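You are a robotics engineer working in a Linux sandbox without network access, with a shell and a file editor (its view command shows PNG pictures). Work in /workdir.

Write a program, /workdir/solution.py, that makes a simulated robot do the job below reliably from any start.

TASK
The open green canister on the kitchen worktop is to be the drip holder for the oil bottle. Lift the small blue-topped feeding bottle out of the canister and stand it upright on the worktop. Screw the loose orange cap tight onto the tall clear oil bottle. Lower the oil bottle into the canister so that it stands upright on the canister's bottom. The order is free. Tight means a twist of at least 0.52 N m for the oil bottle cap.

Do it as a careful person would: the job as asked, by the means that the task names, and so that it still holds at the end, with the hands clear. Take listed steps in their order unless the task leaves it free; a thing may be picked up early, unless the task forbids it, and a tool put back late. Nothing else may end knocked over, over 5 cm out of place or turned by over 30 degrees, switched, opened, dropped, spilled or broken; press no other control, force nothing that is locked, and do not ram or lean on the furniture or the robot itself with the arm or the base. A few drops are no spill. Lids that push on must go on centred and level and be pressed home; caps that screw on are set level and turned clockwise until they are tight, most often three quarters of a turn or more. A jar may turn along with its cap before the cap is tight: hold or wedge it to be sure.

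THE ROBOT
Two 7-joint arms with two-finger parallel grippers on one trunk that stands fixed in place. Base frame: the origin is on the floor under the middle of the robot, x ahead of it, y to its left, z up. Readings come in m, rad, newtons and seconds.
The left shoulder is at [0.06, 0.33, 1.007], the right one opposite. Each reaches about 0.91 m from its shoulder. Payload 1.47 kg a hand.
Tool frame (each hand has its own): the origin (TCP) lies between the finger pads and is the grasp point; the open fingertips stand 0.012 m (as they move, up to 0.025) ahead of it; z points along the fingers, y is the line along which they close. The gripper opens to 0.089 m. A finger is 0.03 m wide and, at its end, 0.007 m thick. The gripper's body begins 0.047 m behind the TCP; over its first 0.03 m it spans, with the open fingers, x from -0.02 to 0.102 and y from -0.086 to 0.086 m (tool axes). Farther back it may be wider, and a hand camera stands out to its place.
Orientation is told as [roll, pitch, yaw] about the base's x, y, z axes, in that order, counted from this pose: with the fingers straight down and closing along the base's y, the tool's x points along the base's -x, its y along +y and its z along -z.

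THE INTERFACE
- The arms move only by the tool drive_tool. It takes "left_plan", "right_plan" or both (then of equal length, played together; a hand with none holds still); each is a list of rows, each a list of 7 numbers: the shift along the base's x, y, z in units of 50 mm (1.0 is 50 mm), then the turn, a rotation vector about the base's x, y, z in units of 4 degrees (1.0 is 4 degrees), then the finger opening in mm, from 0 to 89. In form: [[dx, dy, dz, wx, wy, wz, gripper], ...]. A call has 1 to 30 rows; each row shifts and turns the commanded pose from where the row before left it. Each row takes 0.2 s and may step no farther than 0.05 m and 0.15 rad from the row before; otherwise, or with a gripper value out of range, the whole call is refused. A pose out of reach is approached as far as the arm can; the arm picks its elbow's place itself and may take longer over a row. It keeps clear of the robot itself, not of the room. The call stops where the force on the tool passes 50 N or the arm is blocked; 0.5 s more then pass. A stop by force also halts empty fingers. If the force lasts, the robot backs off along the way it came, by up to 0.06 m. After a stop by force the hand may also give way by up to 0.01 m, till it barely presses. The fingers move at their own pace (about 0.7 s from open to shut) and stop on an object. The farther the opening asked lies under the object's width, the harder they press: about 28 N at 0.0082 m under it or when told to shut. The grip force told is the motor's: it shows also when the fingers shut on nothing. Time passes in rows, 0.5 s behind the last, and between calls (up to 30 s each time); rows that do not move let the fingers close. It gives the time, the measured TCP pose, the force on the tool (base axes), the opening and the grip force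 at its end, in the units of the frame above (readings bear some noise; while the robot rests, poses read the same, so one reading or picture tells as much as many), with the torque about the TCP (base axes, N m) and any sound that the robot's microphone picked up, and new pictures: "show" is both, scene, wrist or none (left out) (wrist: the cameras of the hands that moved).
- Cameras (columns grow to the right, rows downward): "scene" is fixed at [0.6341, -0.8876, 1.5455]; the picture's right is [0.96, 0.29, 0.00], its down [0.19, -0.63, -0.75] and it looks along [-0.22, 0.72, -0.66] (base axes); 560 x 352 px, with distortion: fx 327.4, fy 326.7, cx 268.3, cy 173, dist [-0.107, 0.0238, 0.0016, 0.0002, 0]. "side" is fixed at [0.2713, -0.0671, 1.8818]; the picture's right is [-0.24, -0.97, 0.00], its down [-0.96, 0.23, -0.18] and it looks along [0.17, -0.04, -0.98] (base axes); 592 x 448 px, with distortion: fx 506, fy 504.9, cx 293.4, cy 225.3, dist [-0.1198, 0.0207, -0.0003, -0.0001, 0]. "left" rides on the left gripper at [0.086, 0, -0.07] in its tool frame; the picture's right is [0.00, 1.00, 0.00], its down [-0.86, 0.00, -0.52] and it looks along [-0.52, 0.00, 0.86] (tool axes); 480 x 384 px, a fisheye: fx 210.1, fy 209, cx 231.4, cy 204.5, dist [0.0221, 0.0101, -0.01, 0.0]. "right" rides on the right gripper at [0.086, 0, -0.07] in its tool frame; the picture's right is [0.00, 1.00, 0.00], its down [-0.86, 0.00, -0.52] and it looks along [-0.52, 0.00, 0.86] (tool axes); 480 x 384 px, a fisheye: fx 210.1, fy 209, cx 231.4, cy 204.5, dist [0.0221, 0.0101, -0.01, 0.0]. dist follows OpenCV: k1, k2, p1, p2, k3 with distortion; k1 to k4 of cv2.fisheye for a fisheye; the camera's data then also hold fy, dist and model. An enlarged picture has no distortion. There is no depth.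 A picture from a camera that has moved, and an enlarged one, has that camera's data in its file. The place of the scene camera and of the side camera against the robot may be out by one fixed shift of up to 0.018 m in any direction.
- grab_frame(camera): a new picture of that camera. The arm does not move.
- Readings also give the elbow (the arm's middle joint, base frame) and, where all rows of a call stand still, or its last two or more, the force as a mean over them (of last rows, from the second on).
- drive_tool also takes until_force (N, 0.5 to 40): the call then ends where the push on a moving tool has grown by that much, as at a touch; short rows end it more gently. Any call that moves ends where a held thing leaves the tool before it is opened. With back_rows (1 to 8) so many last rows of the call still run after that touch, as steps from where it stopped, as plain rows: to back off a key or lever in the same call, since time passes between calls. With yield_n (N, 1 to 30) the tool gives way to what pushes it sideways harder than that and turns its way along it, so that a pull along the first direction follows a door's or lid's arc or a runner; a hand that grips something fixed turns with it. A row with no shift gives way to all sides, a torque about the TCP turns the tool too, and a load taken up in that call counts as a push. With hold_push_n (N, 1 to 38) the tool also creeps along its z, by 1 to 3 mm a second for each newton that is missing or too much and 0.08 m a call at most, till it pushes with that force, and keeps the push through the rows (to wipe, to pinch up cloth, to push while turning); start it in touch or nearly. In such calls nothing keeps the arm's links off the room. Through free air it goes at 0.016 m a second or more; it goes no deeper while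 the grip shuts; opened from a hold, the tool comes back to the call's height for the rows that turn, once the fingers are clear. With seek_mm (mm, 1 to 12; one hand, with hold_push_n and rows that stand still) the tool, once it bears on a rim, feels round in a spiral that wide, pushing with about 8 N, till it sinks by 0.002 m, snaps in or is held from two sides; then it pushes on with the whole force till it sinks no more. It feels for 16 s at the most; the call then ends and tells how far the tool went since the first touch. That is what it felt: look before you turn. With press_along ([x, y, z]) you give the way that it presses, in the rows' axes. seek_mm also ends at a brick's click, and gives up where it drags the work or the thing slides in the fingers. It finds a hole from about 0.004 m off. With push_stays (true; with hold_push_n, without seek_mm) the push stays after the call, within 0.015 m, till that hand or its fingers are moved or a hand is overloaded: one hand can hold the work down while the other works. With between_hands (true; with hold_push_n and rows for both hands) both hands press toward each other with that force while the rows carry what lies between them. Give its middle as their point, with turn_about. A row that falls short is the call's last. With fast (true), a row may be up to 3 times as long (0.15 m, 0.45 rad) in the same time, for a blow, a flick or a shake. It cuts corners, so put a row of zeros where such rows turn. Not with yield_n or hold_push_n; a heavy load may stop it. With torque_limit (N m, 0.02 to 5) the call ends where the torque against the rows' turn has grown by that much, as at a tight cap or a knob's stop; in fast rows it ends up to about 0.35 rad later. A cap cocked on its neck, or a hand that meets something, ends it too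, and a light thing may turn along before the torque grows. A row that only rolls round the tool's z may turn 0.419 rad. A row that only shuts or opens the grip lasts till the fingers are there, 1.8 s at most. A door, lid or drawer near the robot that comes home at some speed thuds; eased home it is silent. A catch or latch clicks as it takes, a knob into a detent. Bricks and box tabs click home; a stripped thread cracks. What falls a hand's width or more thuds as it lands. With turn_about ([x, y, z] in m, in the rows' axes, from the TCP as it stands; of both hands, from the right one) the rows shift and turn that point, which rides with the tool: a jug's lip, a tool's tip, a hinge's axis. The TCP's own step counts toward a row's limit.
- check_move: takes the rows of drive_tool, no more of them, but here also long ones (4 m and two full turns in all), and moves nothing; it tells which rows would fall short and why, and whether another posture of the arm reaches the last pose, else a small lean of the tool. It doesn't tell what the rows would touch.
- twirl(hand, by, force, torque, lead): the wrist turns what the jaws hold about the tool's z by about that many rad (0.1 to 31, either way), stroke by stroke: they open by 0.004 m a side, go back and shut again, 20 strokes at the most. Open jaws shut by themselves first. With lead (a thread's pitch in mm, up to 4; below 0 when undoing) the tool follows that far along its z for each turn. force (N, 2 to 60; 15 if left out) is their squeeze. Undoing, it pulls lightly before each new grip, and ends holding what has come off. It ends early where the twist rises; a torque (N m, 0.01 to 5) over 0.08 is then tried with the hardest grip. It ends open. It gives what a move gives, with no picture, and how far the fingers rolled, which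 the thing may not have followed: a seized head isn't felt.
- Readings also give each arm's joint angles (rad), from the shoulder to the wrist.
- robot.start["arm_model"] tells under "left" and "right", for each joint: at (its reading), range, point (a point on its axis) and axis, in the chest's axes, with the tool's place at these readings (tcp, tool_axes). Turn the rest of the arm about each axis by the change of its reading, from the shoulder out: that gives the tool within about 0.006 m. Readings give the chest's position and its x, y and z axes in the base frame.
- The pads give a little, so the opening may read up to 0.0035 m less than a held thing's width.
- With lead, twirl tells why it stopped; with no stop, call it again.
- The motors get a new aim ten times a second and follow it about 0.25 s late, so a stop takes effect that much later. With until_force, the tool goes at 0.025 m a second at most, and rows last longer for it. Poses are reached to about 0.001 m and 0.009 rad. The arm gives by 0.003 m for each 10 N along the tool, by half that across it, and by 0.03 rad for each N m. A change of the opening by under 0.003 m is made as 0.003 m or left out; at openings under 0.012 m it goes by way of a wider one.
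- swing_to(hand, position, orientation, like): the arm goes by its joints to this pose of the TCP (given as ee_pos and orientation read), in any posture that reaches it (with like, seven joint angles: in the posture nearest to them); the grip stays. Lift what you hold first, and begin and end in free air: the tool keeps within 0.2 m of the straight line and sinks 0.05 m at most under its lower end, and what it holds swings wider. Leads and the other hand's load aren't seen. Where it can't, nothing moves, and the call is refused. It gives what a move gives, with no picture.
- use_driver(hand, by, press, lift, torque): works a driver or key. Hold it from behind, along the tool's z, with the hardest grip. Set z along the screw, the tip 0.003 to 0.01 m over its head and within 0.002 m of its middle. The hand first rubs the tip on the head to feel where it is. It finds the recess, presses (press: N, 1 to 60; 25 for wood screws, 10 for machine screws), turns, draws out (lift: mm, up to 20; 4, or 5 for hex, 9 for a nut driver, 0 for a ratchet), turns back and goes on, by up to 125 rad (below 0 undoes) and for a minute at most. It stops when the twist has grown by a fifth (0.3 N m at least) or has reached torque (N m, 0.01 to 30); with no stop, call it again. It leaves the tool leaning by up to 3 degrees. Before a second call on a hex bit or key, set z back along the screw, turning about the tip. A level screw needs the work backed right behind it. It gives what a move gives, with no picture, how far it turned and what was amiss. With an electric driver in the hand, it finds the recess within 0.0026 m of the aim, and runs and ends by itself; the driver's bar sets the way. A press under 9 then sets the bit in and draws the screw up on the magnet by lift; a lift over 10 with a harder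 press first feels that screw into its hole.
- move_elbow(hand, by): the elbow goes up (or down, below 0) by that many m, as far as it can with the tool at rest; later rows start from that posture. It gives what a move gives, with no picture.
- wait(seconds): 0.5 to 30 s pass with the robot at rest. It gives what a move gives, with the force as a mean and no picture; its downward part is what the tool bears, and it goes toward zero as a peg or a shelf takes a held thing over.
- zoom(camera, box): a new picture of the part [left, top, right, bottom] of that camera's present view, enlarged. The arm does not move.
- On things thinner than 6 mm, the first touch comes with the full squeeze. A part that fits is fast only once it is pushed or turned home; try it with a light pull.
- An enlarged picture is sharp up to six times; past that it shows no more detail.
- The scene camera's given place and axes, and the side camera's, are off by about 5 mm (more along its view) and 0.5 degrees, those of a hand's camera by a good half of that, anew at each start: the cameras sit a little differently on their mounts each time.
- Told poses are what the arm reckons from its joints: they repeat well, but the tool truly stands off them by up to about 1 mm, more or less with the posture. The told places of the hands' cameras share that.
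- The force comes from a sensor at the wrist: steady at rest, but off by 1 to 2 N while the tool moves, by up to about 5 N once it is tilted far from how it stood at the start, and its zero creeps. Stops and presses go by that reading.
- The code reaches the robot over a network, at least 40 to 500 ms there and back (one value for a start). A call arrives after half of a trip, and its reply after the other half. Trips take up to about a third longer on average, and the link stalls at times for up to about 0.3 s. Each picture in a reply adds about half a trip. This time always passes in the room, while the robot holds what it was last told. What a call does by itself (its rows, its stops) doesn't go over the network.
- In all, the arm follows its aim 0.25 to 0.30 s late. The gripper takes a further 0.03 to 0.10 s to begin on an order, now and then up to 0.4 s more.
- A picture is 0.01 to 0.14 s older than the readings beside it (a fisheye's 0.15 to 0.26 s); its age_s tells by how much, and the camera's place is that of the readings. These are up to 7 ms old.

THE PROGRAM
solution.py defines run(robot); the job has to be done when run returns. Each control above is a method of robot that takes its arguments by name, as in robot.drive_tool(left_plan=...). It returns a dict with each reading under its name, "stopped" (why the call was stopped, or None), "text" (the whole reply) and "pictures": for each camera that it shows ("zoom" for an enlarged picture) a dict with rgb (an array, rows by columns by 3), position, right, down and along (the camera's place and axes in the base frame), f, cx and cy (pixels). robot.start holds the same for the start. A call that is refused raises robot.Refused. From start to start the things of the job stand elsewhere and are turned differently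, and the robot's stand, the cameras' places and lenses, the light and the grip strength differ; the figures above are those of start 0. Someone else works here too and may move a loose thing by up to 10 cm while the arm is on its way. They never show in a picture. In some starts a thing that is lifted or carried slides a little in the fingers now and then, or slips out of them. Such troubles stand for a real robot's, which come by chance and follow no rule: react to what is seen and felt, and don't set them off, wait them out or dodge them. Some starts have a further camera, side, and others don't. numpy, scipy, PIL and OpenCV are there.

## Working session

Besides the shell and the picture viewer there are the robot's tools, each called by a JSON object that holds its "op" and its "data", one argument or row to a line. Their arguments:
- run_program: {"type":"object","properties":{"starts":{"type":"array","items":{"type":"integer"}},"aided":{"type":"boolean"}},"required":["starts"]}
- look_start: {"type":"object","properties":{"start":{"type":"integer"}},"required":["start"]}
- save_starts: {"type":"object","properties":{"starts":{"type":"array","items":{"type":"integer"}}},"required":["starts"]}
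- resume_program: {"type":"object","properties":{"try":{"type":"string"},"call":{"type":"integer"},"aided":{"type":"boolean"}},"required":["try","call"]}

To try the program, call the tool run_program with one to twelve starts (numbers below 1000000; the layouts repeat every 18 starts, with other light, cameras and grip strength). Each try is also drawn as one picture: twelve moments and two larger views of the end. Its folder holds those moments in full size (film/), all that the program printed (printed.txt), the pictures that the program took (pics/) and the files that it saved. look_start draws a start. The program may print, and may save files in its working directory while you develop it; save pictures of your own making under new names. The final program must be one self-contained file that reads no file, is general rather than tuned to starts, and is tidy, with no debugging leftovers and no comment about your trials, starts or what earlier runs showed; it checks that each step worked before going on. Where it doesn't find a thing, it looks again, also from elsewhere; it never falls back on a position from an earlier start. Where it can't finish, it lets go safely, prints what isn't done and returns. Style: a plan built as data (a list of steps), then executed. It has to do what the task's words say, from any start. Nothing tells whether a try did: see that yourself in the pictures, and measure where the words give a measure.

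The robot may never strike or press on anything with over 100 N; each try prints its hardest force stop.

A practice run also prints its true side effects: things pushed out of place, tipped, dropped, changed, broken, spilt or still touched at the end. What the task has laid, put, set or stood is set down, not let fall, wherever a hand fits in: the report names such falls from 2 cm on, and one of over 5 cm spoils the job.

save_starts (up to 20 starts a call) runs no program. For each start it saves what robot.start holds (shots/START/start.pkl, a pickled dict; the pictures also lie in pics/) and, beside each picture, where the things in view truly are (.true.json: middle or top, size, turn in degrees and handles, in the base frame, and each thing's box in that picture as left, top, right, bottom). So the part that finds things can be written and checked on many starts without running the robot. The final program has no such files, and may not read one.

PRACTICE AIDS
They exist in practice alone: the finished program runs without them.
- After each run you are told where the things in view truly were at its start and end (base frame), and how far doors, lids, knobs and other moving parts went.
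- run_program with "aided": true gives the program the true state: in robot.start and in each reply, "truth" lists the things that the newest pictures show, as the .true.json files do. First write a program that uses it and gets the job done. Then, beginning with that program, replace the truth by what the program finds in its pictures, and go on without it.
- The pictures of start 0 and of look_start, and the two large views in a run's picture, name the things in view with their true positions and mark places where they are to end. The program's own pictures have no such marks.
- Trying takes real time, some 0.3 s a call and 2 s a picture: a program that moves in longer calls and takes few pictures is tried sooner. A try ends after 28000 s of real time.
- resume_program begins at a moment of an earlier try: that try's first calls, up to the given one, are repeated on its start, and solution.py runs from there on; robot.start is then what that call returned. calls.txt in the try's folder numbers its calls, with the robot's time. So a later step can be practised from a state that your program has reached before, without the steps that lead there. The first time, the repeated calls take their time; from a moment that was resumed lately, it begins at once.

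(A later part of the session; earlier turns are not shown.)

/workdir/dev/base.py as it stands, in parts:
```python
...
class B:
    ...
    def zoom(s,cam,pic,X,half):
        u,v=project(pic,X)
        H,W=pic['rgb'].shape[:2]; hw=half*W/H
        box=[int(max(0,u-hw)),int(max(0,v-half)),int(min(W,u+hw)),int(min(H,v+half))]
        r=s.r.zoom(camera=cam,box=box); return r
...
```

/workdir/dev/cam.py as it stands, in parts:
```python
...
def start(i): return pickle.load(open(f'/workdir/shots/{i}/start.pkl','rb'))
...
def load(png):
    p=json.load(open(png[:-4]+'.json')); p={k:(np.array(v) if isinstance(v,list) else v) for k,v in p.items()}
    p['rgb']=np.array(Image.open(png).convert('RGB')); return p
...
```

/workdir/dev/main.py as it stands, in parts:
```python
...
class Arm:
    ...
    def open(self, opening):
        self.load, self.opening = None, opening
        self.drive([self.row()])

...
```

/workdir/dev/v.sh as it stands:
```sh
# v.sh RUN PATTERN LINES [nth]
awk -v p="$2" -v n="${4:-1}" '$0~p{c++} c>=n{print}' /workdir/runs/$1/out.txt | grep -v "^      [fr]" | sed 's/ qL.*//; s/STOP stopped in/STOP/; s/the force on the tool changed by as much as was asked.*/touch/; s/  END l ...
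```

```bash
cd /workdir; for r in 019_start8 019_start1; do awk '/STEP take hold of the feeding/{p=1} /STEP take hold of the capped/{p=0} p' runs/$r/out.txt | grep -v "      res" | sed -E "s/ qL.*//; s/the force on the tool changed by as much as was asked.*/touch/; s/TRUTH .*(\('feeding bottle', [^)]*\)).*/TRUTH \1/; /TRUTH \[/d" | cut -c1-250 | head -42; echo; done
```

```text
STEP take hold of the feeding bottle
  t108.2 r n10  [623.5, -70.6, 1094.3] att [60.3, 28.1] F [-0.8, 0.7, -1.1] Mz -0.08 w 58.8 j7 -1.18  
      TRUTH ('feeding bottle', [640.0, -40.0, 879.0], 0)
      fit feeding bottle guess [642.5, -41.9, 806.1] -> [641.9, -40.9, 798.6] q 1.00
    FIND r feeding bottle [641.9, -40.8, 803.6] rel [-105.9, 0.2, 273.0]
  t109.9 r n4  [641.7, -40.8, 992.9] att [59.8, 28.1] F [-0.7, 1.0, -1.2] Mz -0.08 w 58.8 j7 -1.26  
      TRUTH ('feeding bottle', [640.0, -40.0, 879.0], 0)
      fit feeding bottle guess [640.6, -40.3, 800.4] -> [641.3, -40.7, 798.5] q 0.87
    FIND r feeding bottle [642.1, -39.5, 803.6] rel [-88.1, 1.7, 167.5]
  t111.3 r n2  [642.3, -40.0, 993.8] att [59.9, 28.0] F [-0.5, 0.8, -1.1] Mz -0.06 w 58.8 j7 -1.26  
  t114.5 r n13 {'until_force': 5} [642.1, -40.1, 934.1] att [60.4, 27.9] F [-0.4, 0.8, -0.9] Mz -0.06 w 58.8 j7 -1.36  
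  t116.1 r n1  [641.9, -39.5, 934.1] att [60.4, 27.9] F [-0.5, 1.0, -0.9] Mz -0.07 w 49.1 j7 -1.36  
      TRUTH ('feeding bottle', [641.0, -40.0, 879.0], 0)
      fit feeding bottle guess [641.9, -40.3, 798.9] -> [642.4, -41.2, 798.3] q 0.96
    FIND r feeding bottle [642.4, -41.2, 798.3] rel [-64.6, 1.0, 119.4]
    SHIFT right [3.6, -1.0, -4.1]
  END level 0.7996000000000001 {'canister': [639.6, -44.5, 799.6], 'feeding bottle': [642.1, -39.5, 803.6], 'capped oil bottle': [444.1, -195.4, 799.6]}
STEP stand it on the worktop
  t119.6 r n13  [642.2, -39.9, 1102.2] att [60.4, 27.9] F [-0.5, 1.1, -1.4] Mz -0.08 w 48.9 j7 -1.11  
      TRUTH ('feeding bottle', [641.0, -41.0, 1044.0], 0)
      fit feeding bottle guess [642.5, -38.2, 968.2] -> [642.3, -39.3, 968.1] q 0.83
    FIND r feeding bottle [642.3, -39.3, 968.1] rel [-62.2, -0.5, 118.8]
  t123.8 r n16  [628.6, -364.3, 1102.1] att [60.4, 28.1] F [-0.6, 0.5, -1.3] Mz -0.07 w 24.4 j7 -1.63 STOP stopped in row 16 (right hand): the held thing left the tool; the commanded pose is now the measured one 
EXC Setback('the feeding bottle has slipped out of the fingers')
  t124.8 l n2  [360.2, 219.8, 1169.6] att [-49.8, 30.2] F [-0.1, -0.3, -0.1] Mz 0.04 w 60.1 j7 -0.79  
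  t126.2 r n1  [628.7, -363.9, 1102.1] att [60.4, 28.0] F [-0.3, 0.8, -1.4] Mz -0.06 w 69.9 j7 -1.63  
  t128.8 r n10  [399.9, -340.0, 1169.6] att [-0.1, 30.1] F [-1.2, 0.3, -0.7] Mz -0.03 w 69.9 j7 -0.84  
STEP find the things again
  t129.9 l n2  [360.1, 219.9, 1170.3] att [-50.3, 29.9] F [0.0, -0.4, -0.1] Mz 0.03 w 60.1 j7 -0.79  
  t130.9 r n2  [400.2, -340.0, 1169.5] att [-0.0, 30.1] F [-1.0, 0.2, -0.4] Mz -0.02 w 69.9 j7 -0.84  
      TRUTH ('feeding bottle', [632.0, -288.0, 825.0], 90)
  t132.8 r n6  [450.0, -159.9, 1169.4] att [0.2, 29.8] F [-1.0, 0.4, -0.4] Mz -0.04 w 69.9 j7 -0.43  
      TRUTH ('feeding bottle', [632.0, -288.0, 825.0], 90)
      TRUTH ('feeding bottle', [632.0, -288.0, 825.0], 90)
      fit canister guess [640.0, -45.2, 807.7] -> [640.5, -42.7, 802.5] q 0.84
    FIND r canister [641.6, -41.8, 799.6] rel [-17.3, -116.5, 416.6]
      TRUTH ('feeding bottle', [632.0, -288.0, 825.0], 90)
    FIND r feeding bottle None rel None
      TRUTH ('feeding bottle', [632.0, -288.0, 825.0], 90)
      fit feeding bottle guess [782.3, -605.7, 799.6] -> [777.2, -610.4, 799.0] q 0.49
      fit feeding bottle guess [766.8, -570.6, 799.6] -> [763.4, -582.9, 793.9] q 0.44
      fit feeding bottle guess [598.7, -217.9, 799.6] -> [600.5, -219.8, 800.3] q 0.11

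STEP take hold of the feeding bottle
  t109.9 r n10  [676.4, -16.6, 1094.1] att [60.0, 28.0] F [-0.5, 0.4, -0.3] Mz -0.07 w 58.8 j7 -1.10  
      TRUTH ('feeding bottle', [690.0, 10.0, 879.0], 0)
      fit feeding bottle guess [690.8, 10.6, 808.6] -> [690.2, 11.4, 803.8] q 0.93
    FIND r feeding bottle [690.2, 11.4, 803.7] rel [-108.9, -3.4, 271.0]
  t111.5 r n4  [689.9, 11.0, 993.7] att [60.0, 27.9] F [-0.4, 0.2, 0.1] Mz -0.05 w 58.8 j7 -1.16  
      TRUTH ('feeding bottle', [690.0, 10.0, 879.0], 0)
      fit feeding bottle guess [689.0, 10.5, 801.5] -> [689.9, 10.3, 799.8] q 0.82
    FIND r feeding bottle [690.4, 11.2, 803.7] rel [-88.5, 0.8, 168.1]
  t112.7 r n2  [690.6, 11.1, 992.7] att [60.0, 27.9] F [-0.4, 0.4, -0.1] Mz -0.03 w 58.8 j7 -1.16  
  t115.7 r n12 {'until_force': 5} [690.3, 11.7, 932.9] att [60.0, 28.2] F [-0.4, 0.0, -0.1] Mz -0.03 w 58.8 j7 -1.24  
  t117.4 r n1  [690.4, 11.6, 933.2] att [60.0, 28.2] F [-0.5, 0.0, 0.0] Mz -0.05 w 49.2 j7 -1.24  
      TRUTH ('feeding bottle', [690.0, 10.0, 879.0], 0)
      fit feeding bottle guess [689.7, 11.5, 801.9] -> [689.6, 10.5, 801.1] q 0.89
    FIND r feeding bottle [689.6, 10.5, 801.1] rel [-63.6, -0.5, 115.8]
    SHIFT right [2.4, 0.5, -1.7]
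  END level 0.7997000000000001 {'canister': [693.2, 9.5, 799.7], 'feeding bottle': [690.4, 11.2, 803.7], 'capped oil bottle': [501.2, -144.2, 799.7]}
STEP stand it on the worktop
  t120.8 r n13  [690.6, 11.0, 1103.0] att [60.0, 28.0] F [-0.2, 0.0, -0.4] Mz -0.03 w 48.8 j7 -0.98  
      TRUTH ('feeding bottle', [690.0, 10.0, 1043.0], 0)
      fit feeding bottle guess [691.6, 12.6, 967.1] -> [691.1, 11.7, 967.3] q 0.82
    FIND r feeding bottle [691.1, 11.7, 967.3] rel [-63.0, 0.3, 120.2]
  t125.5 r n21  [564.9, -387.4, 1102.4] att [60.0, 28.3] F [-0.2, 0.1, -0.1] Mz -0.02 w 34.8 j7 -1.85 STOP stopped in row 21 (right hand): the held thing left the tool; the commanded pose is now the measured one 
EXC Setback('the right hand was stopped on its way')
  t126.5 l n2  [360.4, 220.1, 1169.8] att [-49.7, 29.9] F [0.1, 0.2, 0.3] Mz -0.02 w 59.6 j7 -0.80  
  t127.5 r n2  [564.8, -387.1, 1109.1] att [59.9, 28.3] F [-0.3, 0.0, 0.1] Mz -0.04 w 0.0 j7 -1.84  
STEP find the things again
  t128.5 l n2  [360.5, 220.1, 1169.8] att [-50.2, 29.9] F [-0.1, 0.2, 0.4] Mz -0.01 w 59.6 j7 -0.81  
  t131.1 r n10  [400.1, -339.7, 1169.6] att [0.2, 30.2] F [-0.2, 0.2, -0.1] Mz -0.03 w 0.0 j7 -0.98  
      TRUTH ('feeding bottle', [514.0, -279.0, 825.0], 90)
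  t133.2 r n6  [450.1, -159.4, 1169.8] att [-0.3, 29.7] F [-0.2, 0.8, 0.1] Mz -0.06 w 0.0 j7 -0.51  
      TRUTH ('feeding bottle', [514.0, -279.0, 825.0], 90)
      TRUTH ('feeding bottle', [514.0, -279.0, 825.0], 90)
      fit canister guess [693.8, 7.0, 807.5] -> [695.2, 9.7, 801.3] q 0.96
    FIND r canister [696.0, 10.3, 799.7] rel [29.4, -171.5, 442.7]
      TRUTH ('feeding bottle', [514.0, -279.0, 825.0], 90)
    FIND r feeding bottle None rel None
      TRUTH ('feeding bottle', [514.0, -279.0, 825.0], 90)
      fit feeding bottle guess [825.1, -560.9, 799.7] -> [824.9, -562.5, 796.2] q 0.62
      fit feeding bottle guess [850.1, -594.0, 799.7] -> [844.8, -587.0, 803.1] q 0.46
      fit feeding bottle guess [489.1, -218.2, 799.7] -> [489.8, -220.1, 800.0] q 0.13
    FIND r feeding bottle None rel None
```

View /workdir/runs/019_start1/film.png

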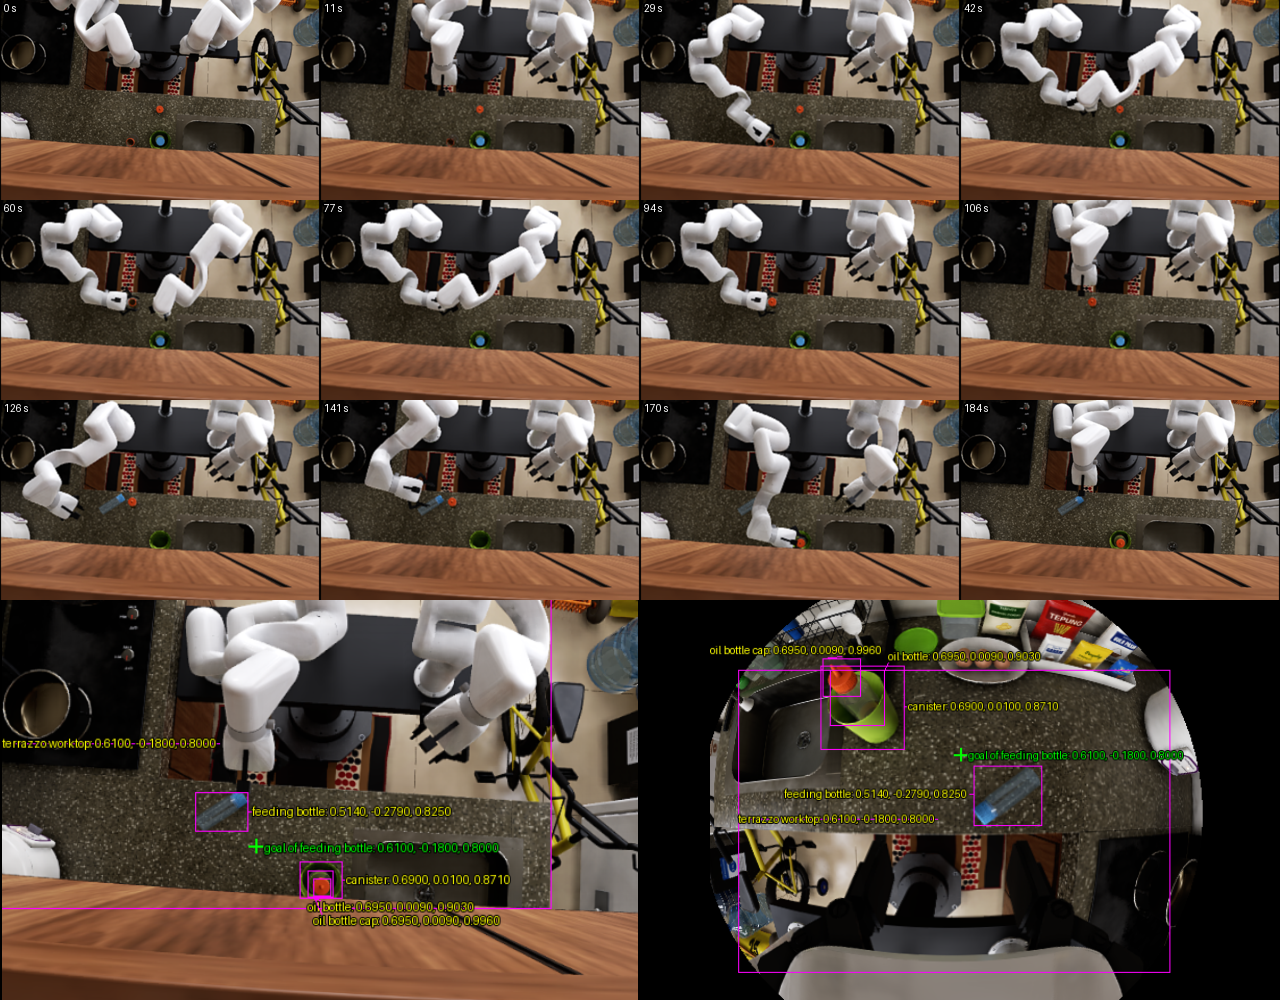

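```bash
cd /workdir; grep -n "find the things again" -A60 runs/019_start1/out.txt | grep "fit feeding\|FIND r feeding" | tail -12 | cut -c1-140; for r in 019_start1 019_start8; do grep -n "left the tool\|grab_frame" runs/$r/calls.txt | awk '{print $1,$2,$3,$4}' | tail -32 | tr '\n' ';' | cut -c1-900; echo; done; ls runs/019_start1/pics | grep right.png | tail -30 | tr '\n' ' '; python3 -c "
from PIL import Image;import glob
print(Image.open(glob.glob('/workdir/runs/019_start1/pics/*zoom.png')[0]).size)"; cat dev/mont.py; python3 -c "
import pickle;d=pickle.load(open('/workdir/shots/0/start.pkl','rb'));print([j['range'] for j in d['arm_model']['right']['joints']] if 'joints' in d['arm_model']['right'] else d['arm_model']['right'])"
```

```text
181-      fit feeding bottle guess [689.7, 11.5, 801.9] -> [689.6, 10.5, 801.1] q 0.89
182-    FIND r feeding bottle [689.6, 10.5, 801.1] rel [-63.6, -0.5, 115.8]
189-      fit feeding bottle guess [691.6, 12.6, 967.1] -> [691.1, 11.7, 967.3] q 0.82
190-    FIND r feeding bottle [691.1, 11.7, 967.3] rel [-63.0, 0.3, 120.2]
209-    FIND r feeding bottle None rel None
211-      fit feeding bottle guess [825.1, -560.9, 799.7] -> [824.9, -562.5, 796.2] q 0.62
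212-      fit feeding bottle guess [850.1, -594.0, 799.7] -> [844.8, -587.0, 803.1] q 0.46
213-      fit feeding bottle guess [489.1, -218.2, 799.7] -> [489.8, -220.1, 800.0] q 0.13
214-    FIND r feeding bottle None rel None
218-    FIND r feeding bottle None rel None
220-      fit feeding bottle guess [817.2, -584.8, 799.7] -> [824.8, -588.4, 792.3] q 0.71
221-    FIND r feeding bottle [816.5, -583.1, 799.7] rel [175.7, 242.5, 528.4]
66:66 77.2 s grab_frame;86:86 103.7 s grab_frame;88:88 105.7 s grab_frame;89:89 106.7 s grab_frame;91:91 106.9 s grab_frame;93:93 107.2 s grab_frame;96:96 110.0 s grab_frame;99:99 111.5 s grab_frame;104:104 117.4 s grab_frame;107:107 120.8 s grab_frame;114:114 131.2 s grab_frame;116:116 133.2 s grab_frame;117:117 134.2 s grab_frame;119:119 134.4 s grab_frame;120:120 134.5 s grab_frame;125:125 137.0 s grab_frame;126:126 137.1 s grab_frame;128:128 137.5 s grab_frame;132:132 142.3 s grab_frame;135:135 143.9 s grab_frame;140:140 150.3 s grab_frame;144:144 155.2 s grab_frame;146:146 155.4 s grab_frame;149:149 158.8 s grab_frame;151:151 159.0 s grab_frame;156:156 169.7 s grab_frame;161:161 173.2 s grab_frame;167:167 180.9 s grab_frame;169:169 182.8 s grab_frame;170:170 183.8 s grab_frame;172:172 184.0 s grab_frame;174:174 184.2 s grab_frame;

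85:85 103.8 s grab_frame;86:86 104.9 s grab_frame;88:88 105.2 s grab_frame;90:90 105.4 s grab_frame;93:93 108.3 s grab_frame;96:96 110.1 s grab_frame;101:101 116.2 s grab_frame;104:104 119.6 s grab_frame;112:112 130.9 s grab_frame;114:114 132.9 s grab_frame;115:115 133.9 s grab_frame;117:117 134.2 s grab_frame;118:118 134.4 s grab_frame;123:123 137.0 s grab_frame;124:124 137.1 s grab_frame;129:129 139.7 s grab_frame;130:130 139.8 s grab_frame;132:132 140.3 s grab_frame;136:136 145.2 s grab_frame;139:139 146.9 s grab_frame;144:144 153.5 s grab_frame;148:148 158.6 s grab_frame;150:150 158.8 s grab_frame;153:153 162.3 s grab_frame;155:155 162.5 s grab_frame;160:160 173.4 s grab_frame;165:165 177.1 s grab_frame;171:171 184.6 s grab_frame;173:173 186.6 s grab_frame;174:174 187.6 s grab_frame;176:176 187.8 s grab_frame;178:178 188.1 s grab_frame;

026_right.png 102_right.png 105_right.png 106_right.png 108_right.png 110_right.png 113_right.png 117_right.png 123_right.png 126_right.png 134_right.png 137_right.png 138_right.png 140_right.png 141_right.png 146_right.png 147_right.png 149_right.png 154_right.png 157_right.png 163_right.png 167_right.png 175_right.png 181_right.png 186_right.png 193_right.png 195_right.png 196_right.png 198_right.png 200_right.png (480, 480)
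import sys
from PIL import Image, ImageDraw
def mont(files,out,cols=3,cell=(480,480)):
    rows=(len(files)+cols-1)//cols
    M=Image.new('RGB',(cell[0]*cols,cell[1]*rows))
    for k,f in enumerate(files):
        im=Image.open(f).convert('RGB') if isinstance(f,str) else Image.fromarray(f)
        s=min(cell[0]/im.width,cell[1]/im.height); im=im.resize((int(im.width*s),int(im.height*s)),Image.LANCZOS)
        if isinstance(f,str): ImageDraw.Draw(im).text((2,2),'/'.join(f.split('/')[-3::2]),fill=(255,255,0))
        M.paste(im,((k%cols)*cell[0],(k//cols)*cell[1]))
    M.save(out)
if __name__=='__main__':
    w,h=map(int,sys.argv[2].split('x')); mont(sys.argv[3:],'/tmp/m.png',int(sys.argv[1]),(w,h))
{'at': [1.14249, -0.80233, -0.41853, 2.05844, -0.30578, 1.82928, -2.37801], 'range': [[-3.05433, 3.05433], [-2.02458, 2.05949], [-3.05433, 3.05433], [-0.05236, 3.15905], [-3.05433, 3.05433], [-1.65806, 3.10669], [-3.05433, 3.05433]], 'point': [[0.06, -0.33, 0.0], [0.06, -0.33, 0.0], [-0.0275, -0.5216, 0.2036], [0.0058, -0.5002, 0.2381], [0.2479, -0.3014, 0.3968], [0.2479, -0.3014, 0.3968], [0.3027, -0.2489, 0.2997]], 'axis': [[0.0, 0.0, 1.0], [-0.9097, 0.4154, 0.0], [-0.2987, -0.654, 0.695], [-0.7138, 0.6365, 0.2922], [0.6995, 0.6677, 0.2547], [-0.6907, 0.7232, 0.0012], [-0.0015, 0.0002, -1.0]], 'slides': [False, False, False, False, False, False, False], 'tcp': [0.3025, -0.2489, 0.1499], 'tool_axes': [[-1.0, 0.0012, 0.0015], [0.0012, 1.0, 0.0002], [-0.0015, 0.0002, -1.0]]}
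```

```bash
cd /workdir; ls runs/019_start8/pics | grep right.png | tail -26 | tr '\n' ' '; python3 dev/mont.py 3 480x384 runs/019_start1/pics/{123,126,134}_right.png runs/019_start8/pics/{121,124,132}_right.png 2>&1 | tail -1
```

```text
111_right.png 114_right.png 120_right.png 123_right.png 133_right.png 135_right.png 136_right.png 138_right.png 139_right.png 144_right.png 145_right.png 151_right.png 152_right.png 154_right.png 158_right.png 161_right.png 167_right.png 172_right.png 179_right.png 186_right.png 191_right.png 198_right.png 200_right.png 201_right.png 203_right.png 205_right.png FileNotFoundError: [Errno 2] No such file or directory: 'runs/019_start8/pics/121_right.png'
```

```bash
cd /workdir; python3 dev/mont.py 3 480x384 runs/019_start1/pics/{134,137,146}_right.png runs/019_start8/pics/{133,135,144}_right.png
```

```text
(no output)
```

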